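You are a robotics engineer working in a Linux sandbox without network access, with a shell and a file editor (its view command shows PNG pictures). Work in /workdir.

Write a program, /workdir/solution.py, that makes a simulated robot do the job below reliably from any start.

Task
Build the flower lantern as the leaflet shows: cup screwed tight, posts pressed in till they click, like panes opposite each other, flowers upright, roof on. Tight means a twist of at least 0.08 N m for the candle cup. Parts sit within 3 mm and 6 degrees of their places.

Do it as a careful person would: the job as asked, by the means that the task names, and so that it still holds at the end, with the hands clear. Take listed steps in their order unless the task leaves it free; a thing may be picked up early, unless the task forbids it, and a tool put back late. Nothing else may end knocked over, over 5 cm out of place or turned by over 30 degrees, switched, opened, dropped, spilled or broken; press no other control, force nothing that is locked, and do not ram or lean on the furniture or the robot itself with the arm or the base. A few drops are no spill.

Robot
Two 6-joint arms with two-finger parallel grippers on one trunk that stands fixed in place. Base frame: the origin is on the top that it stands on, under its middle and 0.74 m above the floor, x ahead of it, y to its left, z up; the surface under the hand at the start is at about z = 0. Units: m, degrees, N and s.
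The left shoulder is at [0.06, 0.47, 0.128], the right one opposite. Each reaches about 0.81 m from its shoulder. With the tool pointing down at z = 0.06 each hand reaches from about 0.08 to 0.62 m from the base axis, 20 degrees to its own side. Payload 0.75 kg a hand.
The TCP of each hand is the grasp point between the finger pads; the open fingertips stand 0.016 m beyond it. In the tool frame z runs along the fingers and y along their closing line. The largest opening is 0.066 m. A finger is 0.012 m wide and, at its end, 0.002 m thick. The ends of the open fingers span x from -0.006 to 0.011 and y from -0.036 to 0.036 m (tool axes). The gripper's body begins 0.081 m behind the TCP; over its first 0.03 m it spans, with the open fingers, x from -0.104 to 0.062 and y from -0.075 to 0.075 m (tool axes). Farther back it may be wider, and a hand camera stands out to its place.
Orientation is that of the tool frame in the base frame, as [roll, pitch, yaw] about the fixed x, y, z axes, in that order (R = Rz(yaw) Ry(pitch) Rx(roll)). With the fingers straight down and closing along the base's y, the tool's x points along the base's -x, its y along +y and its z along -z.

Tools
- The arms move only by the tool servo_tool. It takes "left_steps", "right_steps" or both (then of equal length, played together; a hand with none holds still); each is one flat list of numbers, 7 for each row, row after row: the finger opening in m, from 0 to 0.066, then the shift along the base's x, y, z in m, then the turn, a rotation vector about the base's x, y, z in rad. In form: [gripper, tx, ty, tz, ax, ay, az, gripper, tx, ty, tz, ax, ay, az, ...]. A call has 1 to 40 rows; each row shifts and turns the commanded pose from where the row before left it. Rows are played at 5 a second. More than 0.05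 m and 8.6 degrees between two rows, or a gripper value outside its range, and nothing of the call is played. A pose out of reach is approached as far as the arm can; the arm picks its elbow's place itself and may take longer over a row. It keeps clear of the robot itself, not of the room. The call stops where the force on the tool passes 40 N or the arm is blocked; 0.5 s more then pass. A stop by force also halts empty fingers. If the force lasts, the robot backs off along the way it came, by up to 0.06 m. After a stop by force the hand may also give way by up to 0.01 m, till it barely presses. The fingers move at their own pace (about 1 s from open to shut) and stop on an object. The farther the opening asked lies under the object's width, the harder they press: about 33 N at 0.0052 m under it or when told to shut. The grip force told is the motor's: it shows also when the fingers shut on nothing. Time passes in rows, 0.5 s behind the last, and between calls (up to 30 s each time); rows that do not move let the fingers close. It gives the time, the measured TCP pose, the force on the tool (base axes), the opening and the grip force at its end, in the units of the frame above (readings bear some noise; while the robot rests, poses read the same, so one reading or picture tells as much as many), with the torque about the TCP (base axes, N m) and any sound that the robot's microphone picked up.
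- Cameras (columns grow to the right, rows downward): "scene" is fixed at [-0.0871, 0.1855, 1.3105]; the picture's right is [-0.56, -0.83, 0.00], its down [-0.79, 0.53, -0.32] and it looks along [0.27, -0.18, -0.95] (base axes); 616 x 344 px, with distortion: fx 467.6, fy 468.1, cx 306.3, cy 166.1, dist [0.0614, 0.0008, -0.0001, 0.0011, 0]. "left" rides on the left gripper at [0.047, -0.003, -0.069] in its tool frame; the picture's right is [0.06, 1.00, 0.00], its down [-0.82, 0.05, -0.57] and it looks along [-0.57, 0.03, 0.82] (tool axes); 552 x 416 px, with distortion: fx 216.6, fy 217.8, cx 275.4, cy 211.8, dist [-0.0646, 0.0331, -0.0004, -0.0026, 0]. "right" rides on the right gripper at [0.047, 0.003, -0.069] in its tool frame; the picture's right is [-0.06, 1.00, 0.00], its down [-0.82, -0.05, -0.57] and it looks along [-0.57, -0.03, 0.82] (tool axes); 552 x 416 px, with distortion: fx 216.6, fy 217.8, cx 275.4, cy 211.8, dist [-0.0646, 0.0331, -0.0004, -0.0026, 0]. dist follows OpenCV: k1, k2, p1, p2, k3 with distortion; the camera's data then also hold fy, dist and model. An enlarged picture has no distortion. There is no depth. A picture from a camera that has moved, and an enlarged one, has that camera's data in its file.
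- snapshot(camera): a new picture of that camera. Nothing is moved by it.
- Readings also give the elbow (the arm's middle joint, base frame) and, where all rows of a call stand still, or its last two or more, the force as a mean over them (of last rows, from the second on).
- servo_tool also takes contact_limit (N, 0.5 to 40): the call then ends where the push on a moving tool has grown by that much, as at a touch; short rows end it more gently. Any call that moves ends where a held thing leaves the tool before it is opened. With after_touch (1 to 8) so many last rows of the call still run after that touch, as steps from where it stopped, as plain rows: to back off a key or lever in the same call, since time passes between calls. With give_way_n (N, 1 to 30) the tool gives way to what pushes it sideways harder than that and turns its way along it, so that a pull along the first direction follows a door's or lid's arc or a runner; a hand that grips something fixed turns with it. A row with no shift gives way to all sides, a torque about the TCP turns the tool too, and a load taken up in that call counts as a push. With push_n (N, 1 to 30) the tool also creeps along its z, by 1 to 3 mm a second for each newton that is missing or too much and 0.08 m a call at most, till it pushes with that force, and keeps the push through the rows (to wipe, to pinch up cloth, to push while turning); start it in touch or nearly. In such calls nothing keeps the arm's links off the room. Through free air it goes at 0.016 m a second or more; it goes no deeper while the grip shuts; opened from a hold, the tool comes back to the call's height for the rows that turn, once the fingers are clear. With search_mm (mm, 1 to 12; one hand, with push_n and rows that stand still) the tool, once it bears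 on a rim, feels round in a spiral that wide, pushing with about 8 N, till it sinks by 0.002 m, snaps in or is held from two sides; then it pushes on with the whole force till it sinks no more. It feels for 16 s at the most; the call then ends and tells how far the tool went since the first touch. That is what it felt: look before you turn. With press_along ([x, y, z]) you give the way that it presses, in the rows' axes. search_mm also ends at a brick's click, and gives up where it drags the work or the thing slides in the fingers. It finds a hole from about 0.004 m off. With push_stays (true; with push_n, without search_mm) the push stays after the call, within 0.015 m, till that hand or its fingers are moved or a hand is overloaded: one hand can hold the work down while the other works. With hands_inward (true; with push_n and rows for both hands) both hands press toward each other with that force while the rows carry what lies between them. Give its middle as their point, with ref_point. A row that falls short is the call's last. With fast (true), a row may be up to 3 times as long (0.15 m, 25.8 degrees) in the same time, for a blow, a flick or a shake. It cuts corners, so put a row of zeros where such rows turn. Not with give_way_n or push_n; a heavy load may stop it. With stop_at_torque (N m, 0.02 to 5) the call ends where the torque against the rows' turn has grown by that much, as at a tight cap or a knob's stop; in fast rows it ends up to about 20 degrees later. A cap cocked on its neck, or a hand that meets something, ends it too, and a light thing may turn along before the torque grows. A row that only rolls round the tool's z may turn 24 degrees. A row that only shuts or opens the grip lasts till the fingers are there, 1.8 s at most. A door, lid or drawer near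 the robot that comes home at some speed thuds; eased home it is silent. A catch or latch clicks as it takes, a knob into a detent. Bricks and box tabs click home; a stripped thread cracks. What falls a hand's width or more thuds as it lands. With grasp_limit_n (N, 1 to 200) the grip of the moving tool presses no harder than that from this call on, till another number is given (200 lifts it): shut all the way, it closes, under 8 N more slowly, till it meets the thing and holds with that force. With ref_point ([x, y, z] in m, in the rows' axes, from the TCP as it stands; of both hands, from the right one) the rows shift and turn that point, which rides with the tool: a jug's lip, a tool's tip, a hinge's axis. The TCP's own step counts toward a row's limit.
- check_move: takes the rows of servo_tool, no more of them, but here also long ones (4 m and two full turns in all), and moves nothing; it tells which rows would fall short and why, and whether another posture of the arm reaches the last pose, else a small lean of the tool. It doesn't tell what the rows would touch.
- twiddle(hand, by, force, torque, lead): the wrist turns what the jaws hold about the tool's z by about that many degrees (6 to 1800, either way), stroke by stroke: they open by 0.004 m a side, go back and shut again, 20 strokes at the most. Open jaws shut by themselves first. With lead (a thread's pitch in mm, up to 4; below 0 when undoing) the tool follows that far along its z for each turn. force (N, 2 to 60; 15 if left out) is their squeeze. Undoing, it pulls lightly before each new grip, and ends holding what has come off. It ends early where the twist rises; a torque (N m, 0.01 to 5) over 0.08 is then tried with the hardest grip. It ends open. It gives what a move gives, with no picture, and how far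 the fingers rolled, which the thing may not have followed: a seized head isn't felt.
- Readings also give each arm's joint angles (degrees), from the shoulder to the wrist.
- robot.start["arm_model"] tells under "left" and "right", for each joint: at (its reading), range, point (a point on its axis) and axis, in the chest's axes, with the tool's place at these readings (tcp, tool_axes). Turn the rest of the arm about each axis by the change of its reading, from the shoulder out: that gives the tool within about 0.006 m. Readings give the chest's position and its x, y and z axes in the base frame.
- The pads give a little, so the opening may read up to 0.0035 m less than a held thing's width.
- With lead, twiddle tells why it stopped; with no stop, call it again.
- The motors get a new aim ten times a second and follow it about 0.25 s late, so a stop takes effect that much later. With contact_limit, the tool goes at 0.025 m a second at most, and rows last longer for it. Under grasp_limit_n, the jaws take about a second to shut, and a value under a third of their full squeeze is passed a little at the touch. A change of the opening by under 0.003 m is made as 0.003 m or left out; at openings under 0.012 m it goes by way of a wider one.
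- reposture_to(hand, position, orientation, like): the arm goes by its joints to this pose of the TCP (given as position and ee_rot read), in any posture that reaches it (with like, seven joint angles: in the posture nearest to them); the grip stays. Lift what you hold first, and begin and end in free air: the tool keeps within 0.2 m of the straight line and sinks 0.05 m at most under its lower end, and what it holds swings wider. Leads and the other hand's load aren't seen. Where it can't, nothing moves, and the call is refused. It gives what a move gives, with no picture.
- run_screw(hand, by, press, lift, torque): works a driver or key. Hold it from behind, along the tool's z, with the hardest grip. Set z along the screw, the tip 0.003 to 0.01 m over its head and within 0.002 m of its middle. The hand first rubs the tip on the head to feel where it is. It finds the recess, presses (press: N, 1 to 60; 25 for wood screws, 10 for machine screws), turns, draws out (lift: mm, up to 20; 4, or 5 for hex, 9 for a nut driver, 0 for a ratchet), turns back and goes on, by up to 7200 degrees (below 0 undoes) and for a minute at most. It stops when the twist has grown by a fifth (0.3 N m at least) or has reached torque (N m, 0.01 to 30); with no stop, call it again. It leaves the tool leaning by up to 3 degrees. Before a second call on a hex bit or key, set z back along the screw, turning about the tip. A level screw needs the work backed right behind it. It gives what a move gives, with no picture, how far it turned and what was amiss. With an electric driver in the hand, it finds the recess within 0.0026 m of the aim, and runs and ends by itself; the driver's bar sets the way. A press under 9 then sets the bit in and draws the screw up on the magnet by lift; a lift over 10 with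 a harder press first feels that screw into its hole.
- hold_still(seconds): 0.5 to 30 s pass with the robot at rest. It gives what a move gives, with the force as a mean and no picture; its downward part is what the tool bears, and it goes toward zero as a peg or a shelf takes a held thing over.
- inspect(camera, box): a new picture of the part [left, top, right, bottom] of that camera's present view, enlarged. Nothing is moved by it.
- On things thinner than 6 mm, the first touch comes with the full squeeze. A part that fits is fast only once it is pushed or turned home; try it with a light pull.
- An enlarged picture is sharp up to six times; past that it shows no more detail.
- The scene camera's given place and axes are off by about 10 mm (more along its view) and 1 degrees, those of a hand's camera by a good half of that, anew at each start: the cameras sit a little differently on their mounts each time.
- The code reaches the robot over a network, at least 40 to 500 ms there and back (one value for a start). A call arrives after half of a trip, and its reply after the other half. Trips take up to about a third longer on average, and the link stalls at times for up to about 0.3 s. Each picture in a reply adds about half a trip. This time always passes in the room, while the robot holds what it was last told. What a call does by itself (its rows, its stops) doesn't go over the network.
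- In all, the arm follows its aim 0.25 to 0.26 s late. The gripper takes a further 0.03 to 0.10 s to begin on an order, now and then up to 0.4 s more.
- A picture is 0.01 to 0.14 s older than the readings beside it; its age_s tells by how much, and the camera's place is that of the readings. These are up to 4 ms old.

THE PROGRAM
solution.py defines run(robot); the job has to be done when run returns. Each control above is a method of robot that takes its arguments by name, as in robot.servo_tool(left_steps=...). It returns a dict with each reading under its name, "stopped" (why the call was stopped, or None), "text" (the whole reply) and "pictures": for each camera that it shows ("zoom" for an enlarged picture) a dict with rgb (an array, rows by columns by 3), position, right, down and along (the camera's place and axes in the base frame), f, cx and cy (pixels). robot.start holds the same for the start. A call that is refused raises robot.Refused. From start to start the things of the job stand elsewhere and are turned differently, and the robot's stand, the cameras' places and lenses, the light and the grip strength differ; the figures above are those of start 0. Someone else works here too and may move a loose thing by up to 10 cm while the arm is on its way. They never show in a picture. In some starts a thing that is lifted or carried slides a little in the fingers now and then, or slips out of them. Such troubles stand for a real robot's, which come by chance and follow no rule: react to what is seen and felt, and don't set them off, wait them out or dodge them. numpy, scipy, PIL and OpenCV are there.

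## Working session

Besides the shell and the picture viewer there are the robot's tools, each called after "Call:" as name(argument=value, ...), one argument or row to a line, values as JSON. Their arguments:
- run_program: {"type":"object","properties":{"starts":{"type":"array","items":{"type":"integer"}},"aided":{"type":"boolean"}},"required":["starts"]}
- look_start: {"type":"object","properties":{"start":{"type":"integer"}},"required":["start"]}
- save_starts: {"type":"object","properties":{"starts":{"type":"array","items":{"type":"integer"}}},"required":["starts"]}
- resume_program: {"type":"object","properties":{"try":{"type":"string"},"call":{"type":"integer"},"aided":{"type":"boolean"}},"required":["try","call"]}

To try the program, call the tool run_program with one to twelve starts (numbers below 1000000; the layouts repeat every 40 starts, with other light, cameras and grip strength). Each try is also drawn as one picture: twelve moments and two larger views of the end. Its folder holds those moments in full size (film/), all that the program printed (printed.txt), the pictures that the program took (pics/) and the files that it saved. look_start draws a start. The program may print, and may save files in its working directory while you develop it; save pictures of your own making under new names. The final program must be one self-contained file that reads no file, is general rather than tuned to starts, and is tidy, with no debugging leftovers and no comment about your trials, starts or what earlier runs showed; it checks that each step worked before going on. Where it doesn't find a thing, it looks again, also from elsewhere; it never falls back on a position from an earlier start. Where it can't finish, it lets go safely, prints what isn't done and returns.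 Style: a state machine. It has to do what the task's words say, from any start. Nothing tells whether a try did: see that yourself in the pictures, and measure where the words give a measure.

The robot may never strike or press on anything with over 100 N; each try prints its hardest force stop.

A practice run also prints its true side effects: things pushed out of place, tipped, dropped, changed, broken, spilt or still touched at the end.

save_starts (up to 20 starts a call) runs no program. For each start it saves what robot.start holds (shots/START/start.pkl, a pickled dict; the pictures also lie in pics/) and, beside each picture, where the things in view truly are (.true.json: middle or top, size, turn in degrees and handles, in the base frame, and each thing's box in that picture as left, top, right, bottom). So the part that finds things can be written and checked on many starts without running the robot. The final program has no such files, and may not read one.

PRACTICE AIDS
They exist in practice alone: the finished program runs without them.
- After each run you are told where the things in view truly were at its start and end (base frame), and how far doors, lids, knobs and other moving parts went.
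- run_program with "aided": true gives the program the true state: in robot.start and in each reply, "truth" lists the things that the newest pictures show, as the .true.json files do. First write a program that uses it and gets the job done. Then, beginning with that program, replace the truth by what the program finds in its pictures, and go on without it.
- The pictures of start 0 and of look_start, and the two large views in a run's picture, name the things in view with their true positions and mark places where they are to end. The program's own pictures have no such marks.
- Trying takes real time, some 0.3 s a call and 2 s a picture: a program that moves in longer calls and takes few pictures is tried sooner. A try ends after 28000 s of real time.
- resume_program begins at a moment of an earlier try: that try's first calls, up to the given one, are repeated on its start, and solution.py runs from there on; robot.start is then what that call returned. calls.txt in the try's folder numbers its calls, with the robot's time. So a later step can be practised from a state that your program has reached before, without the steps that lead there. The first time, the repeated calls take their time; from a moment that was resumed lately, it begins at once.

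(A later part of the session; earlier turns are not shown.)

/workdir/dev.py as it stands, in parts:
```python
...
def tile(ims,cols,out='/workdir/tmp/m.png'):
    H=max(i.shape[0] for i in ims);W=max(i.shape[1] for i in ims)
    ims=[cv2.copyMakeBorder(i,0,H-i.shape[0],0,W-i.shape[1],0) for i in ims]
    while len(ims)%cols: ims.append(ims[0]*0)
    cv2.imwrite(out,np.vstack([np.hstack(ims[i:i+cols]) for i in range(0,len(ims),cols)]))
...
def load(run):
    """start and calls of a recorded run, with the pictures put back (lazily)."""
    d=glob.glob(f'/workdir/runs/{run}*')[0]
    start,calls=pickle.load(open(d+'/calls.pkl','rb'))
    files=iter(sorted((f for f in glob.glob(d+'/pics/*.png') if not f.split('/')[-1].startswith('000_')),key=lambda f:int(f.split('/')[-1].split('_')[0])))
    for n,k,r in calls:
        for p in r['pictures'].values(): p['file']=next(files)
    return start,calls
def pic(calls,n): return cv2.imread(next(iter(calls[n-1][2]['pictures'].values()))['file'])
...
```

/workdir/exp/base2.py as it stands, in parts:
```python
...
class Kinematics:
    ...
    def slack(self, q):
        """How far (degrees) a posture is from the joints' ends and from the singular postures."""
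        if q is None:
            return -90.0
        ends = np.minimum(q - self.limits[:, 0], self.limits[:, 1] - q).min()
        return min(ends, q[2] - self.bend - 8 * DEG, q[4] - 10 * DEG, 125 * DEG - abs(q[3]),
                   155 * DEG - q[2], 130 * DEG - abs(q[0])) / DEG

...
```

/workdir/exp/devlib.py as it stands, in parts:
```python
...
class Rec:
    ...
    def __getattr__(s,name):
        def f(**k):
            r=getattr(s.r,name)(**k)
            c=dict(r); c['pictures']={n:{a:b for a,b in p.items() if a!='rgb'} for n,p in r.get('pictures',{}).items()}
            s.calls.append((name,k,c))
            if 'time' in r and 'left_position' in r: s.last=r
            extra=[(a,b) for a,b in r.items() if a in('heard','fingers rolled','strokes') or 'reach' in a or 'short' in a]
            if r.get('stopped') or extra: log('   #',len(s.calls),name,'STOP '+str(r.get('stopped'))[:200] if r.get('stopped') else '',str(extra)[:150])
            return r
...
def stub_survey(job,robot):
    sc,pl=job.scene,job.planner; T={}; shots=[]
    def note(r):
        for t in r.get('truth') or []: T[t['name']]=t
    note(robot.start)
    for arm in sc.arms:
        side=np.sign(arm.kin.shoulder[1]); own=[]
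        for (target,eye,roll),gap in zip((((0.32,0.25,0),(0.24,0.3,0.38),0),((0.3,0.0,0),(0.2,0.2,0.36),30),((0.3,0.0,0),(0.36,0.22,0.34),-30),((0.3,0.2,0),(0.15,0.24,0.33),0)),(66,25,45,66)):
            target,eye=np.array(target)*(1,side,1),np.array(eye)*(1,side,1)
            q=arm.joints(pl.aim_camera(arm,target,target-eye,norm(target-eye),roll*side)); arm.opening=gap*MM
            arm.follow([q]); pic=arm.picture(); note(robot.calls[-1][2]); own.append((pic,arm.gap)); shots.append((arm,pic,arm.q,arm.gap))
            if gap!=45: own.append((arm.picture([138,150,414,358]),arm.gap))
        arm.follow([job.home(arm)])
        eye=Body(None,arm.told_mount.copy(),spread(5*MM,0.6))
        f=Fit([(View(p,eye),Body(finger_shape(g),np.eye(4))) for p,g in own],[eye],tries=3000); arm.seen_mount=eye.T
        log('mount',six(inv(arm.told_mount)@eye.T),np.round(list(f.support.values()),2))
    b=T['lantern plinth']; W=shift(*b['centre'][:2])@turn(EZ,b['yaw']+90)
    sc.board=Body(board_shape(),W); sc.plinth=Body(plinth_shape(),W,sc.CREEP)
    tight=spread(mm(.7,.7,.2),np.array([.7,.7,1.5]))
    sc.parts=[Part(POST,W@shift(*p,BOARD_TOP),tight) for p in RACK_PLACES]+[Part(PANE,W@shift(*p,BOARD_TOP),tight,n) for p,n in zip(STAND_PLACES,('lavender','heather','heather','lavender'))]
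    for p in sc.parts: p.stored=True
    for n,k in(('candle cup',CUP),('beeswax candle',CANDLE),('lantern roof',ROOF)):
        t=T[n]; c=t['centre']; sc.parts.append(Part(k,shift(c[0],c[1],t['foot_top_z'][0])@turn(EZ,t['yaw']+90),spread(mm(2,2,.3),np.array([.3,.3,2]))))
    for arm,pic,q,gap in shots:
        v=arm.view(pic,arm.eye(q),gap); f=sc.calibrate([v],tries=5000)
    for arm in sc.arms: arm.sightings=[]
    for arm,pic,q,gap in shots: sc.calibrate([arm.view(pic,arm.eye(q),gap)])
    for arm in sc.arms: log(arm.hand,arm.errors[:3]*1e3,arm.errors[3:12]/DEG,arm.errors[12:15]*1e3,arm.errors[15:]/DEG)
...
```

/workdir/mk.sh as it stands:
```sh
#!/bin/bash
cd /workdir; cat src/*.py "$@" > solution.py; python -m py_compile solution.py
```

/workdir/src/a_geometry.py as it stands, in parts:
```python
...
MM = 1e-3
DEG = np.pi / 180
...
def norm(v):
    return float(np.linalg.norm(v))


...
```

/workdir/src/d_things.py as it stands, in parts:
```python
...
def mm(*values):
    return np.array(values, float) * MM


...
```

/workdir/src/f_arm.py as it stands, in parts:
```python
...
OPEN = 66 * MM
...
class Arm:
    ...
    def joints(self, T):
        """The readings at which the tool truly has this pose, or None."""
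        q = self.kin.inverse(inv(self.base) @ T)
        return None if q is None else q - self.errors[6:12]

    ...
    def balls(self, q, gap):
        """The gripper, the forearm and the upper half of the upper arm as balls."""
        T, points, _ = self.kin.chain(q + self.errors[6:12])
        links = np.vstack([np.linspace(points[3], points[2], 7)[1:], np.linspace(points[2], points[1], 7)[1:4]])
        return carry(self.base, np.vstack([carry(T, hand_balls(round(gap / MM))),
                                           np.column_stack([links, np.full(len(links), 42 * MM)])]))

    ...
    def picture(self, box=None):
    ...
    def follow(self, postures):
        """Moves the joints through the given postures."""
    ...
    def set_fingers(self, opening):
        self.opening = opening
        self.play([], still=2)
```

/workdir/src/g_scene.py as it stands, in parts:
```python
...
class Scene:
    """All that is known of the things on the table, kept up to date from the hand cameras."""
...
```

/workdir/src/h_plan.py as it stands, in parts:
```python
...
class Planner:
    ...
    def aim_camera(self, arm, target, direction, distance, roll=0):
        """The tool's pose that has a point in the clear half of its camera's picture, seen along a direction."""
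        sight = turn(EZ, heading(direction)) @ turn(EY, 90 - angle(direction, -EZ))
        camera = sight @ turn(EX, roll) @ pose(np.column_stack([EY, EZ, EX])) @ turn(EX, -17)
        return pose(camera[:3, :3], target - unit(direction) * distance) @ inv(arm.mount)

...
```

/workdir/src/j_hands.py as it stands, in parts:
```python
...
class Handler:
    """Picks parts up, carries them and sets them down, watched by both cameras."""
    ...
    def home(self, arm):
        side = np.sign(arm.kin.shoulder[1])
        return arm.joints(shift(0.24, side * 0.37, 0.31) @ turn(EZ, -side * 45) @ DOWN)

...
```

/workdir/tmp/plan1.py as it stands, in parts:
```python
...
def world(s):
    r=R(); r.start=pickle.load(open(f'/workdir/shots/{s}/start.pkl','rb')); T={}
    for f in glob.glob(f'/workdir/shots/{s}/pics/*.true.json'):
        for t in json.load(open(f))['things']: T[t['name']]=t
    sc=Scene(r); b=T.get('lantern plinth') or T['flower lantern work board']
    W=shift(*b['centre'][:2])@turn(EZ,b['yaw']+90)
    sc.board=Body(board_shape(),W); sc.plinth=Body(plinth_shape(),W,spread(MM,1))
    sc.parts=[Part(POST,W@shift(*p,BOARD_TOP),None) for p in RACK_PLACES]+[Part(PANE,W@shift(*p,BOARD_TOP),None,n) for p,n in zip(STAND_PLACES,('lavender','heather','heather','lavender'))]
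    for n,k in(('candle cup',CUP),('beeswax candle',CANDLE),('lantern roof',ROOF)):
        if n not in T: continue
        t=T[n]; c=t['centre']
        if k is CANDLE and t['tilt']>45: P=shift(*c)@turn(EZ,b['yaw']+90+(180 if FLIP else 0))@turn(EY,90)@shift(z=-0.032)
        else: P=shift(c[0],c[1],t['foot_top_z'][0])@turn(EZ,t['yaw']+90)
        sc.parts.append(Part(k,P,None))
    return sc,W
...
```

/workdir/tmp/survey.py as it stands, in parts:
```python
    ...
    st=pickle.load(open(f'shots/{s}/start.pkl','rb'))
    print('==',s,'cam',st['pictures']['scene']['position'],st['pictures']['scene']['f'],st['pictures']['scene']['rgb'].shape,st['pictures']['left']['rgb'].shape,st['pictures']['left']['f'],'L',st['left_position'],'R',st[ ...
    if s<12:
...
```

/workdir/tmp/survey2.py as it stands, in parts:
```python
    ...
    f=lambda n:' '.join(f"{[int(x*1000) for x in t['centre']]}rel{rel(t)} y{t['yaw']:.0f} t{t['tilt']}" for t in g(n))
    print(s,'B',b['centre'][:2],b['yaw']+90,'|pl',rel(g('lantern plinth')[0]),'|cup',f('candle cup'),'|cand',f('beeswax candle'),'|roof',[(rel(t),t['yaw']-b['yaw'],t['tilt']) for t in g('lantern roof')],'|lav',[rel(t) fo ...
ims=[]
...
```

View /workdir/start0/pics/000_scene.png

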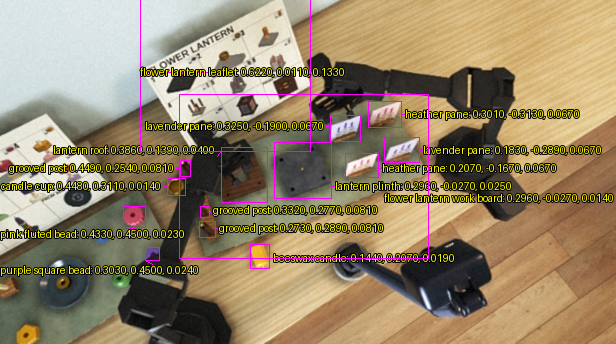

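```bash
cd /workdir && cat > tmp/look1.py <<'E'
import sys; sys.path.insert(0,'/workdir')
from dev import *
class R:
    Refused=Exception
    def reposture_to(s,**k): return s.start
for s in (0,7,13):
  r=R(); r.start=pickle.load(open(f'/workdir/shots/{s}/start.pkl','rb'))
  job=Handler(Scene(r)); pl=job.planner
  for arm in job.scene.arms[:1]:
    side=np.sign(arm.kin.shoulder[1]); print('start',arm.q/DEG,'home',job.home(arm)/DEG)
    for target,eye,roll in (((0.12,0.22,0),(0.2,0.32,0.37),0),((0.12,0.22,0),(0.2,0.32,0.37),-30),((0.12,0.22,0),(0.2,0.32,0.37),30),((0.32,0.25,0),(0.24,0.3,0.38),0),((0.46,0.25,0),(0.36,0.28,0.38),0),((0.3,0.0,0),(0.36,0.22,0.34),-30),((0.3,0.0,0),(0.2,0.2,0.36),30),((0.3,0.2,0),(0.15,0.24,0.33),0),((0.15,0.12,0),(0.3,0.2,0.35),0)):
        target,eye=np.array(target)*(1,side,1),np.array(eye)*(1,side,1)
        T=pl.aim_camera(arm,target,target-eye,norm(target-eye),roll*side); q=arm.joints(T); B=arm.balls(q,OPEN)
        print(target,eye,roll,(q/DEG).round(),round(arm.kin.slack(q)),T[:3,3],'lowest',(B[:-9,2]-B[:-9,3]).min().round(2),'xmax',(B[:,0]+B[:,3]).max().round(2),'mast',(np.hypot(B[:,0]+.02,B[:,1])-B[:,3]).min().round(2))
  break
P=np.array([[*pickle.load(open(f'/workdir/shots/{s}/start.pkl','rb'))['left_position'],*pickle.load(open(f'/workdir/shots/{s}/start.pkl','rb'))['right_position']] for s in range(40)]);print(P.min(0),P.max(0))
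L=[]
for s in range(40):
    T={}
    for f in glob.glob(f'/workdir/shots/{s}/pics/*.true.json'):
        for t in json.load(open(f))['things']: T[t['name']]=t
    print(s,*[(n[:6],T[n]['centre'],T[n]['tilt']) if n in T else None for n in('candle cup','beeswax candle','flower lantern leaflet')])
E
OMP_NUM_THREADS=1 python tmp/look1.py
```

```text
start [50.482  8.001 80.35   0.078 92.494 50.281] home [ 29.055 -26.618  99.803  -0.    106.815 -15.945]
[0.12 0.22 0.  ] [0.2  0.32 0.37] 0 [ 59. -25. 100.   1. 104. -73.] 22 [0.17  0.283 0.302] lowest 0.29 xmax 0.23 mast 0.22
[0.12 0.22 0.  ] [0.2  0.32 0.37] -30 [ 53. -19.  96.   6. 111. -49.] 15 [0.181 0.278 0.301] lowest 0.28 xmax 0.27 mast 0.24
[0.12 0.22 0.  ] [0.2  0.32 0.37] 30 [  60.  -33.  107.   -0.   97. -100.] 29 [0.163 0.292 0.301] lowest 0.28 xmax 0.22 mast 0.26
[0.32 0.25 0.  ] [0.24 0.3  0.38] 0 [ 41.  -9.  85.   1. 108.   6.] 18 [0.275 0.278 0.308] lowest 0.29 xmax 0.39 mast 0.33
[0.46 0.25 0.  ] [0.36 0.28 0.38] 0 [ 30.  13.  58.   1. 112.  11.] 14 [0.402 0.267 0.309] lowest 0.29 xmax 0.53 mast 0.4
[0.3 0.  0. ] [0.36 0.22 0.34] -30 [ 37.  16.  61.  21. 105. -39.] 21 [0.355 0.158 0.285] lowest 0.26 xmax 0.45 mast 0.36
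[0.3 0.  0. ] [0.2  0.2  0.36] 30 [ 71.  -8.  87. -11.  86. -24.] 40 [0.216 0.142 0.303] lowest 0.28 xmax 0.27 mast 0.18
[0.3 0.2 0. ] [0.15 0.24 0.33] 0 [ 63. -17. 101.  -5.  92.  45.] 34 [0.203 0.226 0.268] lowest 0.25 xmax 0.31 mast 0.24
[0.15 0.12 0.  ] [0.3  0.2  0.35] 0 [  53.    0.   79.    8.  102. -101.] 24 [0.251 0.174 0.288] lowest 0.27 xmax 0.32 mast 0.22
[ 0.274  0.053  0.225  0.276 -0.469  0.203] [ 0.368  0.368  0.345  0.396 -0.019  0.343]
0 ('candle', [0.448, 0.311, 0.014], 3) ('beeswa', [0.144, 0.207, 0.019], 90) ('flower', [0.622, 0.011, 0.133], 0)
1 ('candle', [0.169, 0.117, 0.024], 0) ('beeswa', [0.515, 0.277, 0.032], 0) ('flower', [0.579, -0.018, 0.133], 0)
2 ('candle', [0.136, 0.266, 0.014], 4) ('beeswa', [0.496, 0.288, 0.019], 90) ('flower', [0.632, -0.05, 0.133], 0)
3 ('candle', [0.226, 0.151, 0.024], 0) ('beeswa', [0.02, 0.201, 0.032], 0) ('flower', [0.566, 0.017, 0.133], 0)
4 ('candle', [0.236, 0.211, 0.024], 0) ('beeswa', [0.359, 0.446, 0.019], 90) ('flower', [0.626, 0.086, 0.133], 0)
5 ('candle', [0.13, 0.15, 0.013], 0) ('beeswa', [0.507, 0.24, 0.032], 0) ('flower', [0.576, -0.017, 0.133], 0)
6 ('candle', [0.465, 0.25, 0.014], 4) ('beeswa', [0.17, 0.037, 0.019], 90) ('flower', [0.632, -0.1, 0.133], 0)
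7 ('candle', [0.245, 0.025, 0.024], 0) ('beeswa', [0.155, 0.188, 0.032], 0) ('flower', [0.623, -0.119, 0.133], 0)
8 ('candle', [0.149, 0.197, 0.019], 44) ('beeswa', [0.165, 0.28, 0.043], 0) ('flower', [0.632, 0.05, 0.133], 0)
9 ('candle', [0.138, 0.193, 0.013], 0) ('beeswa', [0.113, 0.03, 0.019], 90) ('flower', [0.582, -0.1, 0.133], 0)
10 ('candle', [0.199, 0.296, 0.013], 0) ('beeswa', [0.187, 0.034, 0.043], 0) ('flower', [0.615, -0.026, 0.133], 0)
11 ('candle', [0.191, 0.225, 0.013], 0) ('beeswa', [0.237, 0.123, 0.043], 0) ('flower', [0.632, -0.1, 0.133], 0)
12 ('candle', [0.184, 0.344, 0.013], 0) ('beeswa', [0.57, 0.325, 0.019], 90) ('flower', [0.621, 0.021, 0.133], 0)
13 ('candle', [0.542, 0.302, 0.013], 0) ('beeswa', [0.269, 0.282, 0.043], 0) ('flower', [0.611, -0.102, 0.133], 0)
14 ('candle', [0.241, 0.435, 0.013], 0) ('beeswa', [0.192, 0.3, 0.032], 0) ('flower', [0.632, 0.1, 0.133], 0)
15 ('candle', [0.237, 0.141, 0.024], 0) ('beeswa', [0.078, 0.137, 0.032], 0) ('flower', [0.576, -0.003, 0.133], 0)
16 ('candle', [0.496, 0.251, 0.014], 4) ('beeswa', [0.137, 0.233, 0.019], 90) ('flower', [0.617, -0.024, 0.133], 0)
17 ('candle', [0.189, 0.215, 0.013], 0) ('beeswa', [0.28, 0.297, 0.043], 0) ('flower', [0.63, 0.065, 0.133], 0)
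18 ('candle', [0.31, 0.127, 0.024], 0) ('beeswa', [0.186, 0.186, 0.032], 0) ('flower', [0.632, -0.05, 0.133], 0)
19 ('candle', [0.129, 0.163, 0.013], 0) ('beeswa', [0.248, 0.09, 0.043], 0) ('flower', [0.575, -0.046, 0.133], 0)
20 ('candle', [0.135, 0.288, 0.013], 0) ('beeswa', [0.057, 0.135, 0.032], 0) ('flower', [0.582, 0.0, 0.133], 0)
21 ('candle', [0.201, 0.459, 0.018], 27) ('beeswa', [0.225, 0.182, 0.043], 0) None
22 ('candle', [0.133, 0.031, 0.013], 0) ('beeswa', [0.126, 0.243, 0.019], 90) ('flower', [0.579, -0.13, 0.133], 0)
23 ('candle', [0.177, 0.188, 0.024], 0) ('beeswa', [0.048, 0.225, 0.032], 0) ('flower', [0.58, 0.028, 0.133], 0)
24 ('candle', [0.138, 0.098, 0.013], 0) ('beeswa', [0.195, 0.208, 0.043], 0) ('flower', [0.582, 0.0, 0.133], 0)
25 ('candle', [0.258, 0.007, 0.024], 0) ('beeswa', [0.126, 0.004, 0.032], 0) ('flower', [0.569, -0.132, 0.133], 0)
26 ('candle', [0.123, 0.282, 0.013], 0) ('beeswa', [0.17, 0.004, 0.043], 0) ('flower', [0.571, -0.178, 0.133], 0)
27 ('candle', [0.136, 0.151, 0.013], 0) ('beeswa', [0.199, 0.147, 0.043], 0) ('flower', [0.574, -0.037, 0.133], 0)
28 ('candle', [0.269, 0.082, 0.024], 0) ('beeswa', [0.141, 0.062, 0.019], 90) ('flower', [0.632, -0.1, 0.133], 0)
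29 ('candle', [0.185, 0.218, 0.024], 0) ('beeswa', [0.179, 0.317, 0.043], 0) ('flower', [0.581, 0.06, 0.133], 0)
30 ('candle', [0.258, 0.034, 0.024], 0) ('beeswa', [0.172, 0.184, 0.032], 0) ('flower', [0.632, -0.05, 0.133], 0)
31 ('candle', [0.095, 0.294, 0.014], 3) ('beeswa', [0.218, 0.205, 0.043], 0) ('flower', [0.567, -0.013, 0.133], 0)
32 ('candle', [0.18, 0.323, 0.013], 0) ('beeswa', [0.552, 0.432, 0.032], 0) ('flower', [0.635, 0.122, 0.133], 0)
33 ('candle', [0.237, 0.249, 0.013], 0) ('beeswa', [0.345, 0.278, 0.032], 0) ('flower', [0.628, -0.042, 0.133], 0)
34 ('candle', [0.173, 0.245, 0.024], 0) ('beeswa', [0.444, 0.41, 0.032], 0) ('flower', [0.56, 0.027, 0.133], 0)
35 ('candle', [0.182, 0.182, 0.013], 0) ('beeswa', [0.356, 0.361, 0.032], 0) ('flower', [0.621, -0.002, 0.133], 0)
36 ('candle', [0.117, 0.082, 0.013], 0) ('beeswa', [0.513, 0.318, 0.032], 0) ('flower', [0.567, -0.043, 0.133], 0)
37 ('candle', [0.27, 0.181, 0.024], 0) ('beeswa', [0.144, 0.15, 0.032], 0) ('flower', [0.583, 0.053, 0.133], 0)
38 ('candle', [0.477, 0.31, 0.013], 0) ('beeswa', [0.07, 0.171, 0.032], 0) ('flower', [0.581, 0.056, 0.133], 0)
39 ('candle', [0.183, 0.055, 0.013], 0) ('beeswa', [0.15, 0.175, 0.019], 90) ('flower', [0.623, -0.032, 0.133], 0)
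```

```bash
cd /workdir && cat > exp/e17.py <<'E'
LOOKOUTS=[((120,220),(200,320,370),30,None),((150,120),(300,200,350),0,None),((300,0),(360,220,340),-30,45),((300,0),(200,200,360),30,25),((300,200),(150,240,330),0,66),((460,250),(360,280,380),0,None),((320,250),(240,300,380),0,66)]
def go(robot):
    job=Handler(Scene(robot)); sc,pl=job.scene,job.planner
    for arm in sc.arms: arm.follow([job.home(arm)])
    for arm in sc.arms:
        side=np.sign(arm.kin.shoulder[1])
        for target,eye,roll,gap in LOOKOUTS:
            target,eye=mm(*target,0)*(1,side,1),mm(*eye)*(1,side,1)
            arm.opening=OPEN
            arm.follow([arm.joints(pl.aim_camera(arm,target,target-eye,norm(target-eye),roll*side))])
            arm.picture()
            if gap:
                if gap!=66: arm.set_fingers(gap*MM)
                arm.picture([138,150,414,358])
        arm.follow([job.home(arm)])
E
./mk.sh exp/devlib.py exp/e17.py
```

```text
(no output)
```

Call:
run_program(
  starts=[0,1,2,3,4,5,6,7,8,9,10,11],
  aided=true,
)

```text
start 0: the program ran to its end; ended at 95 s after 46 calls; force stops 0; side effects: none; picture: runs/017_start0/film.png
truly, at the start (base frame, m): lantern plinth middle [0.296, -0.027, 0.025], turned -101.0 degrees; beeswax candle middle [0.144, 0.207, 0.019], turned 78.0 degrees; lavender pane middle [0.325, -0.19, 0.067], turned -101.0 degrees; heather pane middle [0.301, -0.313, 0.067], turned -101.0 degrees; heather pane middle [0.207, -0.167, 0.067], turned -101.0 degrees; lavender pane middle [0.183, -0.289, 0.067], turned -101.0 degrees; lantern roof middle [0.386, 0.139, 0.04], turned -101.0 degrees; candle cup middle [0.448, 0.311, 0.014], turned 148.0 degrees; grooved post middle [0.273, 0.289, 0.081], turned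 -101.0 degrees; grooved post middle [0.332, 0.277, 0.081], turned -101.0 degrees; grooved post middle [0.39, 0.266, 0.081], turned -101.0 degrees; grooved post middle [0.449, 0.254, 0.081], turned -101.0 degrees; flower lantern work board middle [0.296, -0.027, 0.014], turned -101.0 degrees; purple square bead middle [0.303, 0.45, 0.024], turned -42.0 degrees; flower lantern leaflet middle [0.622, 0.011, 0.133], turned -90.0 degrees; pink fluted bead middle [0.433, 0.45, 0.023], turned -90.0 degrees
truly, at the end (base frame, m): lantern plinth middle [0.296, -0.027, 0.025], turned -101.0 degrees; beeswax candle middle [0.144, 0.207, 0.019], turned 78.0 degrees; lavender pane middle [0.325, -0.19, 0.067], turned -101.0 degrees; heather pane middle [0.301, -0.313, 0.067], turned -101.0 degrees; heather pane middle [0.207, -0.167, 0.067], turned -101.0 degrees; lavender pane middle [0.183, -0.289, 0.067], turned -101.0 degrees; lantern roof middle [0.386, 0.139, 0.04], turned -101.0 degrees; candle cup middle [0.448, 0.311, 0.014], turned 148.0 degrees; grooved post middle [0.273, 0.289, 0.081], turned -101.0 degrees; grooved post middle [0.332, 0.277, 0.081], turned -101.0 degrees; grooved post middle [0.39, 0.266, 0.081], turned -101.0 degrees; grooved post middle [0.449, 0.254, 0.081], turned -101.0 degrees; purple square bead middle [0.303, 0.45, 0.024], turned -42.0 degrees; green ball bead middle [0.293, 0.55, 0.029], turned -90.0 degrees; pink fluted bead middle [0.433, 0.45, 0.023], turned -90.0 degrees; blue cone bead middle [0.433, 0.55, 0.025], turned -90.0 degrees

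start 1: the program ran to its end; ended at 92 s after 46 calls; force stops 0; side effects: none; picture: runs/017_start1/film.png
truly, at the start (base frame, m): lantern plinth middle [0.29, 0.016, 0.025], turned -95.0 degrees; beeswax candle middle [0.515, 0.277, 0.032], turned 170.0 degrees; lavender pane middle [0.337, -0.144, 0.067], turned -95.0 degrees; heather pane middle [0.327, -0.268, 0.067], turned -95.0 degrees; heather pane middle [0.217, -0.133, 0.067], turned -95.0 degrees; lavender pane middle [0.207, -0.258, 0.067], turned -95.0 degrees; lantern roof middle [0.336, 0.215, 0.04], turned -107.0 degrees; candle cup middle [0.169, 0.117, 0.024], turned 56.0 degrees; grooved post middle [0.231, 0.327, 0.081], turned -95.0 degrees; grooved post middle [0.291, 0.322, 0.081], turned -95.0 degrees; grooved post middle [0.351, 0.317, 0.081], turned -95.0 degrees; grooved post middle [0.41, 0.312, 0.081], turned -95.0 degrees; flower lantern work board middle [0.29, 0.016, 0.014], turned -95.0 degrees; flower lantern leaflet middle [0.579, -0.018, 0.133], turned -90.0 degrees; purple square bead middle [0.253, 0.45, 0.024], turned -42.0 degrees; pink fluted bead middle [0.383, 0.45, 0.023], turned -90.0 degrees
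truly, at the end (base frame, m): lantern plinth middle [0.29, 0.016, 0.025], turned -95.0 degrees; beeswax candle middle [0.515, 0.277, 0.032], turned 170.0 degrees; lavender pane middle [0.337, -0.144, 0.067], turned -95.0 degrees; heather pane middle [0.327, -0.268, 0.067], turned -95.0 degrees; heather pane middle [0.217, -0.133, 0.067], turned -95.0 degrees; lavender pane middle [0.207, -0.258, 0.067], turned -95.0 degrees; lantern roof middle [0.336, 0.215, 0.04], turned -107.0 degrees; candle cup middle [0.169, 0.117, 0.024], turned 56.0 degrees; grooved post middle [0.231, 0.327, 0.081], turned -95.0 degrees; grooved post middle [0.291, 0.322, 0.081], turned -95.0 degrees; grooved post middle [0.351, 0.317, 0.081], turned -95.0 degrees; grooved post middle [0.41, 0.312, 0.081], turned -95.0 degrees; purple square bead middle [0.253, 0.45, 0.024], turned -42.0 degrees; pink fluted bead middle [0.383, 0.45, 0.023], turned -90.0 degrees; green ball bead middle [0.243, 0.55, 0.029], turned -90.0 degrees; blue cone bead middle [0.383, 0.55, 0.025], turned -90.0 degrees

start 2: the program ran to its end; ended at 96 s after 46 calls; force stops 0; side effects: none; picture: runs/017_start2/film.png
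truly, at the start (base frame, m): lantern plinth middle [0.335, -0.04, 0.025], turned -82.0 degrees; beeswax candle middle [0.496, 0.288, 0.019], turned 94.0 degrees; lavender pane middle [0.415, -0.186, 0.067], turned -82.0 degrees; heather pane middle [0.431, -0.31, 0.067], turned -82.0 degrees; heather pane middle [0.296, -0.202, 0.067], turned -82.0 degrees; lavender pane middle [0.313, -0.326, 0.067], turned -82.0 degrees; lantern roof middle [0.361, 0.115, 0.04], turned 100.0 degrees; candle cup middle [0.136, 0.266, 0.014], turned -107.0 degrees; grooved post middle [0.211, 0.251, 0.081], turned -82.0 degrees; grooved post middle [0.27, 0.259, 0.081], turned -82.0 degrees; grooved post middle [0.33, 0.267, 0.081], turned -82.0 degrees; grooved post middle [0.389, 0.274, 0.081], turned -82.0 degrees; flower lantern work board middle [0.335, -0.04, 0.014], turned -82.0 degrees; purple square bead middle [0.303, 0.4, 0.024], turned -42.0 degrees; pink fluted bead middle [0.433, 0.4, 0.023], turned -90.0 degrees; flower lantern leaflet middle [0.632, -0.05, 0.133], turned -90.0 degrees
truly, at the end (base frame, m): lantern plinth middle [0.335, -0.04, 0.025], turned -82.0 degrees; beeswax candle middle [0.496, 0.288, 0.019], turned 94.0 degrees; lavender pane middle [0.415, -0.186, 0.067], turned -82.0 degrees; heather pane middle [0.431, -0.31, 0.067], turned -82.0 degrees; heather pane middle [0.296, -0.202, 0.067], turned -82.0 degrees; lavender pane middle [0.313, -0.326, 0.067], turned -82.0 degrees; lantern roof middle [0.361, 0.115, 0.04], turned 100.0 degrees; candle cup middle [0.136, 0.266, 0.014], turned -107.0 degrees; grooved post middle [0.211, 0.251, 0.081], turned -82.0 degrees; grooved post middle [0.27, 0.259, 0.081], turned -82.0 degrees; grooved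 post middle [0.33, 0.267, 0.081], turned -82.0 degrees; grooved post middle [0.389, 0.274, 0.081], turned -82.0 degrees; purple square bead middle [0.303, 0.4, 0.024], turned -42.0 degrees; green ball bead middle [0.293, 0.5, 0.029], turned -90.0 degrees; pink fluted bead middle [0.433, 0.4, 0.023], turned -90.0 degrees; blue cone bead middle [0.433, 0.5, 0.025], turned -90.0 degrees

start 3: the program ran to its end; ended at 93 s after 46 calls; force stops 0; side effects: none; picture: runs/017_start3/film.png
truly, at the start (base frame, m): lantern plinth middle [0.313, 0.0, 0.025], turned -90.0 degrees; beeswax candle middle [0.02, 0.201, 0.032], turned 42.0 degrees; lavender pane middle [0.373, -0.155, 0.067], turned -90.0 degrees; heather pane middle [0.373, -0.28, 0.067], turned -90.0 degrees; heather pane middle [0.253, -0.155, 0.067], turned -90.0 degrees; lavender pane middle [0.253, -0.28, 0.067], turned -90.0 degrees; lantern roof middle [0.368, 0.18, 0.04], turned -90.0 degrees; candle cup middle [0.226, 0.151, 0.024], turned -144.0 degrees; grooved post middle [0.228, 0.305, 0.081], turned -90.0 degrees; grooved post middle [0.288, 0.305, 0.081], turned -90.0 degrees; grooved post middle [0.348, 0.305, 0.081], turned -90.0 degrees; grooved post middle [0.408, 0.305, 0.081], turned -90.0 degrees; flower lantern work board middle [0.313, 0.0, 0.014], turned -90.0 degrees; pink fluted bead middle [0.383, 0.45, 0.023], turned -90.0 degrees; flower lantern leaflet middle [0.566, 0.017, 0.133], turned -90.0 degrees; purple square bead middle [0.253, 0.45, 0.024], turned -42.0 degrees
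truly, at the end (base frame, m): lantern plinth middle [0.313, 0.0, 0.025], turned -90.0 degrees; beeswax candle middle [0.02, 0.201, 0.032], turned 42.0 degrees; lavender pane middle [0.373, -0.155, 0.067], turned -90.0 degrees; heather pane middle [0.373, -0.28, 0.067], turned -90.0 degrees; heather pane middle [0.253, -0.155, 0.067], turned -90.0 degrees; lavender pane middle [0.253, -0.28, 0.067], turned -90.0 degrees; lantern roof middle [0.368, 0.18, 0.04], turned -90.0 degrees; candle cup middle [0.226, 0.151, 0.024], turned -144.0 degrees; grooved post middle [0.228, 0.305, 0.081], turned -90.0 degrees; grooved post middle [0.288, 0.305, 0.081], turned -90.0 degrees; grooved post middle [0.348, 0.305, 0.081], turned -90.0 degrees; grooved post middle [0.408, 0.305, 0.081], turned -90.0 degrees; purple square bead middle [0.253, 0.45, 0.024], turned -42.0 degrees; pink fluted bead middle [0.383, 0.45, 0.023], turned -90.0 degrees; green ball bead middle [0.243, 0.55, 0.029], turned -90.0 degrees; blue cone bead middle [0.383, 0.55, 0.025], turned -90.0 degrees

start 4: the program ran to its end; ended at 100 s after 47 calls; force stops 0; side effects: none; picture: runs/017_start4/film.png
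truly, at the start (base frame, m): lantern plinth middle [0.351, 0.041, 0.025], turned -92.0 degrees; beeswax candle middle [0.359, 0.446, 0.019], turned -2.0 degrees; lavender pane middle [0.405, -0.116, 0.067], turned -92.0 degrees; heather pane middle [0.401, -0.24, 0.067], turned -92.0 degrees; heather pane middle [0.286, -0.112, 0.067], turned -92.0 degrees; lavender pane middle [0.281, -0.237, 0.067], turned -92.0 degrees; lantern roof middle [0.411, 0.219, 0.04], turned -92.0 degrees; candle cup middle [0.236, 0.211, 0.024], turned 119.0 degrees; grooved post middle [0.276, 0.349, 0.081], turned -92.0 degrees; grooved post middle [0.335, 0.347, 0.081], turned -92.0 degrees; grooved post middle [0.395, 0.345, 0.081], turned -92.0 degrees; grooved post middle [0.455, 0.343, 0.081], turned -92.0 degrees; flower lantern work board middle [0.351, 0.041, 0.014], turned -92.0 degrees; flower lantern leaflet middle [0.626, 0.086, 0.133], turned -92.0 degrees; purple square bead middle [0.303, 0.55, 0.024], turned -42.0 degrees; pink fluted bead middle [0.433, 0.55, 0.023], turned -90.0 degrees
truly, at the end (base frame, m): lantern plinth middle [0.351, 0.041, 0.025], turned -92.0 degrees; beeswax candle middle [0.359, 0.446, 0.019], turned -2.0 degrees; lavender pane middle [0.405, -0.116, 0.067], turned -92.0 degrees; heather pane middle [0.401, -0.24, 0.067], turned -92.0 degrees; heather pane middle [0.286, -0.112, 0.067], turned -92.0 degrees; lavender pane middle [0.281, -0.237, 0.067], turned -92.0 degrees; lantern roof middle [0.411, 0.219, 0.04], turned -92.0 degrees; candle cup middle [0.236, 0.211, 0.024], turned 119.0 degrees; grooved post middle [0.276, 0.349, 0.081], turned -92.0 degrees; grooved post middle [0.335, 0.347, 0.081], turned -92.0 degrees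; grooved post middle [0.395, 0.345, 0.081], turned -92.0 degrees; grooved post middle [0.455, 0.343, 0.081], turned -92.0 degrees; purple square bead middle [0.303, 0.55, 0.024], turned -42.0 degrees; pink fluted bead middle [0.433, 0.55, 0.023], turned -90.0 degrees; green ball bead middle [0.293, 0.65, 0.029], turned -90.0 degrees; blue cone bead middle [0.433, 0.65, 0.025], turned -90.0 degrees

start 5: the program ran to its end; ended at 99 s after 46 calls; force stops 0; side effects: none; picture: runs/017_start5/film.png
truly, at the start (base frame, m): lantern plinth middle [0.313, 0.0, 0.025], turned -90.0 degrees; beeswax candle middle [0.507, 0.24, 0.032], turned 97.0 degrees; lavender pane middle [0.373, -0.155, 0.067], turned -90.0 degrees; heather pane middle [0.373, -0.28, 0.067], turned -90.0 degrees; heather pane middle [0.253, -0.155, 0.067], turned -90.0 degrees; lavender pane middle [0.253, -0.28, 0.067], turned -90.0 degrees; lantern roof middle [0.368, 0.18, 0.04], turned -90.0 degrees; candle cup middle [0.13, 0.15, 0.013], turned 117.0 degrees; grooved post middle [0.228, 0.305, 0.081], turned -90.0 degrees; grooved post middle [0.288, 0.305, 0.081], turned -90.0 degrees; grooved post middle [0.348, 0.305, 0.081], turned -90.0 degrees; grooved post middle [0.408, 0.305, 0.081], turned -90.0 degrees; flower lantern work board middle [0.313, 0.0, 0.014], turned -90.0 degrees; flower lantern leaflet middle [0.576, -0.017, 0.133], turned -92.0 degrees; purple square bead middle [0.253, 0.45, 0.024], turned -42.0 degrees; pink fluted bead middle [0.383, 0.45, 0.023], turned -90.0 degrees
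truly, at the end (base frame, m): lantern plinth middle [0.313, 0.0, 0.025], turned -90.0 degrees; beeswax candle middle [0.507, 0.24, 0.032], turned 97.0 degrees; lavender pane middle [0.373, -0.155, 0.067], turned -90.0 degrees; heather pane middle [0.373, -0.28, 0.067], turned -90.0 degrees; heather pane middle [0.253, -0.155, 0.067], turned -90.0 degrees; lavender pane middle [0.253, -0.28, 0.067], turned -90.0 degrees; lantern roof middle [0.368, 0.18, 0.04], turned -90.0 degrees; candle cup middle [0.13, 0.15, 0.013], turned 117.0 degrees; grooved post middle [0.228, 0.305, 0.081], turned -90.0 degrees; grooved post middle [0.288, 0.305, 0.081], turned -90.0 degrees; grooved post middle [0.348, 0.305, 0.081], turned -90.0 degrees; grooved post middle [0.408, 0.305, 0.081], turned -90.0 degrees; purple square bead middle [0.253, 0.45, 0.024], turned -42.0 degrees; pink fluted bead middle [0.383, 0.45, 0.023], turned -90.0 degrees; green ball bead middle [0.243, 0.55, 0.029], turned -90.0 degrees; blue cone bead middle [0.383, 0.55, 0.025], turned -90.0 degrees

start 6: the program ran to its end; ended at 99 s after 46 calls; force stops 0; side effects: none; picture: runs/017_start6/film.png
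truly, at the start (base frame, m): lantern plinth middle [0.357, -0.102, 0.025], turned -94.0 degrees; beeswax candle middle [0.17, 0.037, 0.019], turned -95.0 degrees; lavender pane middle [0.407, -0.26, 0.067], turned -94.0 degrees; heather pane middle [0.398, -0.385, 0.067], turned -94.0 degrees; heather pane middle [0.287, -0.252, 0.067], turned -94.0 degrees; lavender pane middle [0.279, -0.377, 0.067], turned -94.0 degrees; lantern roof middle [0.424, 0.074, 0.04], turned -94.0 degrees; candle cup middle [0.465, 0.25, 0.014], turned -25.0 degrees; grooved post middle [0.293, 0.208, 0.081], turned -94.0 degrees; grooved post middle [0.353, 0.204, 0.081], turned -94.0 degrees; grooved post middle [0.413, 0.2, 0.081], turned -94.0 degrees; grooved post middle [0.473, 0.196, 0.081], turned -94.0 degrees; flower lantern work board middle [0.357, -0.102, 0.014], turned -94.0 degrees; flower lantern leaflet middle [0.632, -0.1, 0.133], turned -90.0 degrees; purple square bead middle [0.303, 0.35, 0.024], turned -42.0 degrees; pink fluted bead middle [0.433, 0.35, 0.023], turned -90.0 degrees
truly, at the end (base frame, m): lantern plinth middle [0.357, -0.102, 0.025], turned -94.0 degrees; beeswax candle middle [0.17, 0.037, 0.019], turned -95.0 degrees; lavender pane middle [0.407, -0.26, 0.067], turned -94.0 degrees; heather pane middle [0.398, -0.385, 0.067], turned -94.0 degrees; heather pane middle [0.287, -0.252, 0.067], turned -94.0 degrees; lavender pane middle [0.279, -0.377, 0.067], turned -94.0 degrees; lantern roof middle [0.424, 0.074, 0.04], turned -94.0 degrees; candle cup middle [0.465, 0.25, 0.014], turned -25.0 degrees; grooved post middle [0.293, 0.208, 0.081], turned -94.0 degrees; grooved post middle [0.353, 0.204, 0.081], turned -94.0 degrees; grooved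 post middle [0.413, 0.2, 0.081], turned -94.0 degrees; grooved post middle [0.473, 0.196, 0.081], turned -94.0 degrees; purple square bead middle [0.303, 0.35, 0.024], turned -42.0 degrees; green ball bead middle [0.293, 0.45, 0.029], turned -90.0 degrees; pink fluted bead middle [0.433, 0.35, 0.023], turned -90.0 degrees; blue cone bead middle [0.433, 0.45, 0.025], turned -90.0 degrees

start 7: the program ran to its end; ended at 96 s after 46 calls; force stops 0; side effects: none; picture: runs/017_start7/film.png
truly, at the start (base frame, m): lantern plinth middle [0.363, -0.05, 0.025], turned -90.0 degrees; beeswax candle middle [0.155, 0.188, 0.032], turned -97.0 degrees; lavender pane middle [0.423, -0.205, 0.067], turned -90.0 degrees; heather pane middle [0.423, -0.33, 0.067], turned -90.0 degrees; heather pane middle [0.303, -0.205, 0.067], turned -90.0 degrees; lavender pane middle [0.303, -0.33, 0.067], turned -90.0 degrees; lantern roof middle [0.395, 0.156, 0.04], turned -178.0 degrees; candle cup middle [0.245, 0.025, 0.024], turned 77.0 degrees; grooved post middle [0.278, 0.255, 0.081], turned -90.0 degrees; grooved post middle [0.338, 0.255, 0.081], turned -90.0 degrees; grooved post middle [0.398, 0.255, 0.081], turned -90.0 degrees; grooved post middle [0.458, 0.255, 0.081], turned -90.0 degrees; flower lantern work board middle [0.363, -0.05, 0.014], turned -90.0 degrees; flower lantern leaflet middle [0.623, -0.119, 0.133], turned -92.0 degrees; purple square bead middle [0.303, 0.4, 0.024], turned -42.0 degrees; pink fluted bead middle [0.433, 0.4, 0.023], turned -90.0 degrees
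truly, at the end (base frame, m): lantern plinth middle [0.363, -0.05, 0.025], turned -90.0 degrees; beeswax candle middle [0.155, 0.188, 0.032], turned -97.0 degrees; lavender pane middle [0.423, -0.205, 0.067], turned -90.0 degrees; heather pane middle [0.423, -0.33, 0.067], turned -90.0 degrees; heather pane middle [0.303, -0.205, 0.067], turned -90.0 degrees; lavender pane middle [0.303, -0.33, 0.067], turned -90.0 degrees; lantern roof middle [0.395, 0.156, 0.04], turned -178.0 degrees; candle cup middle [0.245, 0.025, 0.024], turned 77.0 degrees; grooved post middle [0.278, 0.255, 0.081], turned -90.0 degrees; grooved post middle [0.338, 0.255, 0.081], turned -90.0 degrees; grooved post middle [0.398, 0.255, 0.081], turned -90.0 degrees; grooved post middle [0.458, 0.255, 0.081], turned -90.0 degrees; purple square bead middle [0.303, 0.4, 0.024], turned -42.0 degrees; green ball bead middle [0.293, 0.5, 0.029], turned -90.0 degrees; pink fluted bead middle [0.433, 0.4, 0.023], turned -90.0 degrees; blue cone bead middle [0.433, 0.5, 0.025], turned -90.0 degrees

start 8: the program ran to its end; ended at 97 s after 46 calls; force stops 0; side effects: none; picture: runs/017_start8/film.png
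truly, at the start (base frame, m): lantern plinth middle [0.325, 0.053, 0.025], turned -81.0 degrees; beeswax candle middle [0.165, 0.28, 0.043], turned -142.0 degrees; lavender pane middle [0.409, -0.09, 0.067], turned -81.0 degrees; heather pane middle [0.429, -0.214, 0.067], turned -81.0 degrees; heather pane middle [0.291, -0.109, 0.067], turned -81.0 degrees; lavender pane middle [0.311, -0.233, 0.067], turned -81.0 degrees; lantern roof middle [0.351, 0.24, 0.04], turned -81.0 degrees; candle cup middle [0.149, 0.197, 0.019], turned 107.0 degrees; grooved post middle [0.192, 0.341, 0.081], turned -81.0 degrees; grooved post middle [0.252, 0.35, 0.081], turned -81.0 degrees; grooved post middle [0.311, 0.36, 0.081], turned -81.0 degrees; grooved post middle [0.37, 0.37, 0.081], turned -81.0 degrees; flower lantern work board middle [0.325, 0.053, 0.014], turned -81.0 degrees; flower lantern leaflet middle [0.632, 0.05, 0.133], turned -90.0 degrees; purple square bead middle [0.303, 0.5, 0.024], turned -42.0 degrees; pink fluted bead middle [0.433, 0.5, 0.023], turned -90.0 degrees
truly, at the end (base frame, m): lantern plinth middle [0.325, 0.053, 0.025], turned -81.0 degrees; beeswax candle middle [0.165, 0.28, 0.043], turned -142.0 degrees; lavender pane middle [0.409, -0.09, 0.067], turned -81.0 degrees; heather pane middle [0.429, -0.214, 0.067], turned -81.0 degrees; heather pane middle [0.291, -0.109, 0.067], turned -81.0 degrees; lavender pane middle [0.311, -0.233, 0.067], turned -81.0 degrees; lantern roof middle [0.351, 0.24, 0.04], turned -81.0 degrees; candle cup middle [0.149, 0.197, 0.019], turned 107.0 degrees; grooved post middle [0.192, 0.341, 0.081], turned -81.0 degrees; grooved post middle [0.252, 0.35, 0.081], turned -81.0 degrees; grooved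 post middle [0.311, 0.36, 0.081], turned -81.0 degrees; grooved post middle [0.37, 0.37, 0.081], turned -81.0 degrees; purple square bead middle [0.303, 0.5, 0.024], turned -42.0 degrees; pink fluted bead middle [0.433, 0.5, 0.023], turned -90.0 degrees; blue cone bead middle [0.433, 0.6, 0.025], turned -90.0 degrees; flower lantern work board middle [0.325, 0.053, 0.014], turned -81.0 degrees

start 9: the program ran to its end; ended at 112 s after 46 calls; force stops 0; side effects: none; picture: runs/017_start9/film.png
truly, at the start (base frame, m): lantern plinth middle [0.316, -0.117, 0.025], turned -90.0 degrees; beeswax candle middle [0.113, 0.03, 0.019], turned -89.0 degrees; lavender pane middle [0.377, -0.272, 0.067], turned -90.0 degrees; heather pane middle [0.378, -0.397, 0.067], turned -90.0 degrees; heather pane middle [0.257, -0.272, 0.067], turned -90.0 degrees; lavender pane middle [0.258, -0.397, 0.067], turned -90.0 degrees; lantern roof middle [0.365, 0.071, 0.04], turned 47.0 degrees; candle cup middle [0.138, 0.193, 0.013], turned 105.0 degrees; grooved post middle [0.23, 0.187, 0.081], turned -90.0 degrees; grooved post middle [0.29, 0.188, 0.081], turned -90.0 degrees; grooved post middle [0.35, 0.188, 0.081], turned -90.0 degrees; grooved post middle [0.41, 0.188, 0.081], turned -90.0 degrees; flower lantern work board middle [0.316, -0.117, 0.014], turned -90.0 degrees; pink fluted bead middle [0.383, 0.35, 0.023], turned -90.0 degrees; flower lantern leaflet middle [0.582, -0.1, 0.133], turned -90.0 degrees; purple square bead middle [0.253, 0.35, 0.024], turned -42.0 degrees
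truly, at the end (base frame, m): lantern plinth middle [0.316, -0.117, 0.025], turned -90.0 degrees; beeswax candle middle [0.113, 0.03, 0.019], turned -89.0 degrees; lavender pane middle [0.377, -0.272, 0.067], turned -90.0 degrees; heather pane middle [0.378, -0.397, 0.067], turned -90.0 degrees; heather pane middle [0.257, -0.272, 0.067], turned -90.0 degrees; lavender pane middle [0.258, -0.397, 0.067], turned -90.0 degrees; lantern roof middle [0.365, 0.071, 0.04], turned 47.0 degrees; candle cup middle [0.138, 0.193, 0.013], turned 105.0 degrees; grooved post middle [0.23, 0.187, 0.081], turned -90.0 degrees; grooved post middle [0.29, 0.188, 0.081], turned -90.0 degrees; grooved post middle [0.35, 0.188, 0.081], turned -90.0 degrees; grooved post middle [0.41, 0.188, 0.081], turned -90.0 degrees; purple square bead middle [0.253, 0.35, 0.024], turned -42.0 degrees; green ball bead middle [0.243, 0.45, 0.029], turned -90.0 degrees; pink fluted bead middle [0.383, 0.35, 0.023], turned -90.0 degrees; blue cone bead middle [0.383, 0.45, 0.025], turned -90.0 degrees

start 10: the program ran to its end; ended at 95 s after 46 calls; force stops 0; side effects: none; picture: runs/017_start10/film.png
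truly, at the start (base frame, m): lantern plinth middle [0.293, -0.063, 0.025], turned -87.0 degrees; beeswax candle middle [0.187, 0.034, 0.043], turned -68.0 degrees; lavender pane middle [0.361, -0.215, 0.067], turned -87.0 degrees; heather pane middle [0.367, -0.34, 0.067], turned -87.0 degrees; heather pane middle [0.241, -0.221, 0.067], turned -87.0 degrees; lavender pane middle [0.247, -0.346, 0.067], turned -87.0 degrees; lantern roof middle [0.35, 0.124, 0.04], turned -74.0 degrees; candle cup middle [0.199, 0.296, 0.013], turned -179.0 degrees; grooved post middle [0.194, 0.237, 0.081], turned -87.0 degrees; grooved post middle [0.254, 0.24, 0.081], turned -87.0 degrees; grooved post middle [0.314, 0.243, 0.081], turned -87.0 degrees; grooved post middle [0.374, 0.246, 0.081], turned -87.0 degrees; flower lantern work board middle [0.293, -0.063, 0.014], turned -87.0 degrees; flower lantern leaflet middle [0.615, -0.026, 0.133], turned -87.0 degrees; purple square bead middle [0.303, 0.4, 0.024], turned -42.0 degrees; pink fluted bead middle [0.433, 0.4, 0.023], turned -90.0 degrees
truly, at the end (base frame, m): lantern plinth middle [0.293, -0.063, 0.025], turned -87.0 degrees; beeswax candle middle [0.187, 0.034, 0.043], turned -68.0 degrees; lavender pane middle [0.361, -0.215, 0.067], turned -87.0 degrees; heather pane middle [0.367, -0.34, 0.067], turned -87.0 degrees; heather pane middle [0.241, -0.221, 0.067], turned -87.0 degrees; lavender pane middle [0.247, -0.346, 0.067], turned -87.0 degrees; lantern roof middle [0.35, 0.124, 0.04], turned -74.0 degrees; candle cup middle [0.199, 0.296, 0.013], turned -179.0 degrees; grooved post middle [0.194, 0.237, 0.081], turned -87.0 degrees; grooved post middle [0.254, 0.24, 0.081], turned -87.0 degrees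; grooved post middle [0.314, 0.243, 0.081], turned -87.0 degrees; grooved post middle [0.374, 0.246, 0.081], turned -87.0 degrees; purple square bead middle [0.303, 0.4, 0.024], turned -42.0 degrees; green ball bead middle [0.293, 0.5, 0.029], turned -90.0 degrees; pink fluted bead middle [0.433, 0.4, 0.023], turned -90.0 degrees; blue cone bead middle [0.433, 0.5, 0.025], turned -90.0 degrees

start 11: the program ran to its end; ended at 106 s after 46 calls; force stops 0; side effects: none; picture: runs/017_start11/film.png
truly, at the start (base frame, m): lantern plinth middle [0.368, -0.083, 0.025], turned -90.0 degrees; beeswax candle middle [0.237, 0.123, 0.043], turned -174.0 degrees; lavender pane middle [0.428, -0.238, 0.067], turned -90.0 degrees; heather pane middle [0.428, -0.363, 0.067], turned -90.0 degrees; heather pane middle [0.308, -0.239, 0.067], turned -90.0 degrees; lavender pane middle [0.308, -0.364, 0.067], turned -90.0 degrees; lantern roof middle [0.409, 0.111, 0.04], turned 71.0 degrees; candle cup middle [0.191, 0.225, 0.013], turned -169.0 degrees; grooved post middle [0.282, 0.221, 0.081], turned -90.0 degrees; grooved post middle [0.342, 0.221, 0.081], turned -90.0 degrees; grooved post middle [0.402, 0.222, 0.081], turned -90.0 degrees; grooved post middle [0.462, 0.222, 0.081], turned -90.0 degrees; flower lantern work board middle [0.368, -0.083, 0.014], turned -90.0 degrees; purple square bead middle [0.303, 0.35, 0.024], turned -42.0 degrees; pink fluted bead middle [0.433, 0.35, 0.023], turned -90.0 degrees; flower lantern leaflet middle [0.632, -0.1, 0.133], turned -90.0 degrees
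truly, at the end (base frame, m): lantern plinth middle [0.368, -0.083, 0.025], turned -90.0 degrees; beeswax candle middle [0.237, 0.123, 0.043], turned -174.0 degrees; lavender pane middle [0.428, -0.238, 0.067], turned -90.0 degrees; heather pane middle [0.428, -0.363, 0.067], turned -90.0 degrees; heather pane middle [0.308, -0.239, 0.067], turned -90.0 degrees; lavender pane middle [0.308, -0.364, 0.067], turned -90.0 degrees; lantern roof middle [0.409, 0.111, 0.04], turned 71.0 degrees; candle cup middle [0.191, 0.225, 0.013], turned -169.0 degrees; grooved post middle [0.282, 0.221, 0.081], turned -90.0 degrees; grooved post middle [0.342, 0.221, 0.081], turned -90.0 degrees; grooved post middle [0.402, 0.222, 0.081], turned -90.0 degrees; grooved post middle [0.462, 0.222, 0.081], turned -90.0 degrees; purple square bead middle [0.303, 0.35, 0.024], turned -42.0 degrees; green ball bead middle [0.293, 0.45, 0.029], turned -90.0 degrees; pink fluted bead middle [0.433, 0.35, 0.023], turned -90.0 degrees; blue cone bead middle [0.433, 0.45, 0.025], turned -90.0 degrees
```

```bash
cd /workdir && cat > tmp/sv.py <<'E'
import sys; sys.path.insert(0,'/workdir')
from dev import *
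ims=[]
for run in sys.argv[2:]:
    s,c=load(run); ns=[i+1 for i,x in enumerate(c) if x[0]=='snapshot']
    for k in map(int,sys.argv[1].split(',')): ims.append(cv2.resize(cv2.flip(pic(c,ns[k]),-1),None,fx=.62,fy=.62,interpolation=cv2.INTER_AREA))
tile(ims,4)
E
python tmp/sv.py 0,1,5,6 017_start2 017_start4 017_start8 017_start10
```

```text
(no output)
```

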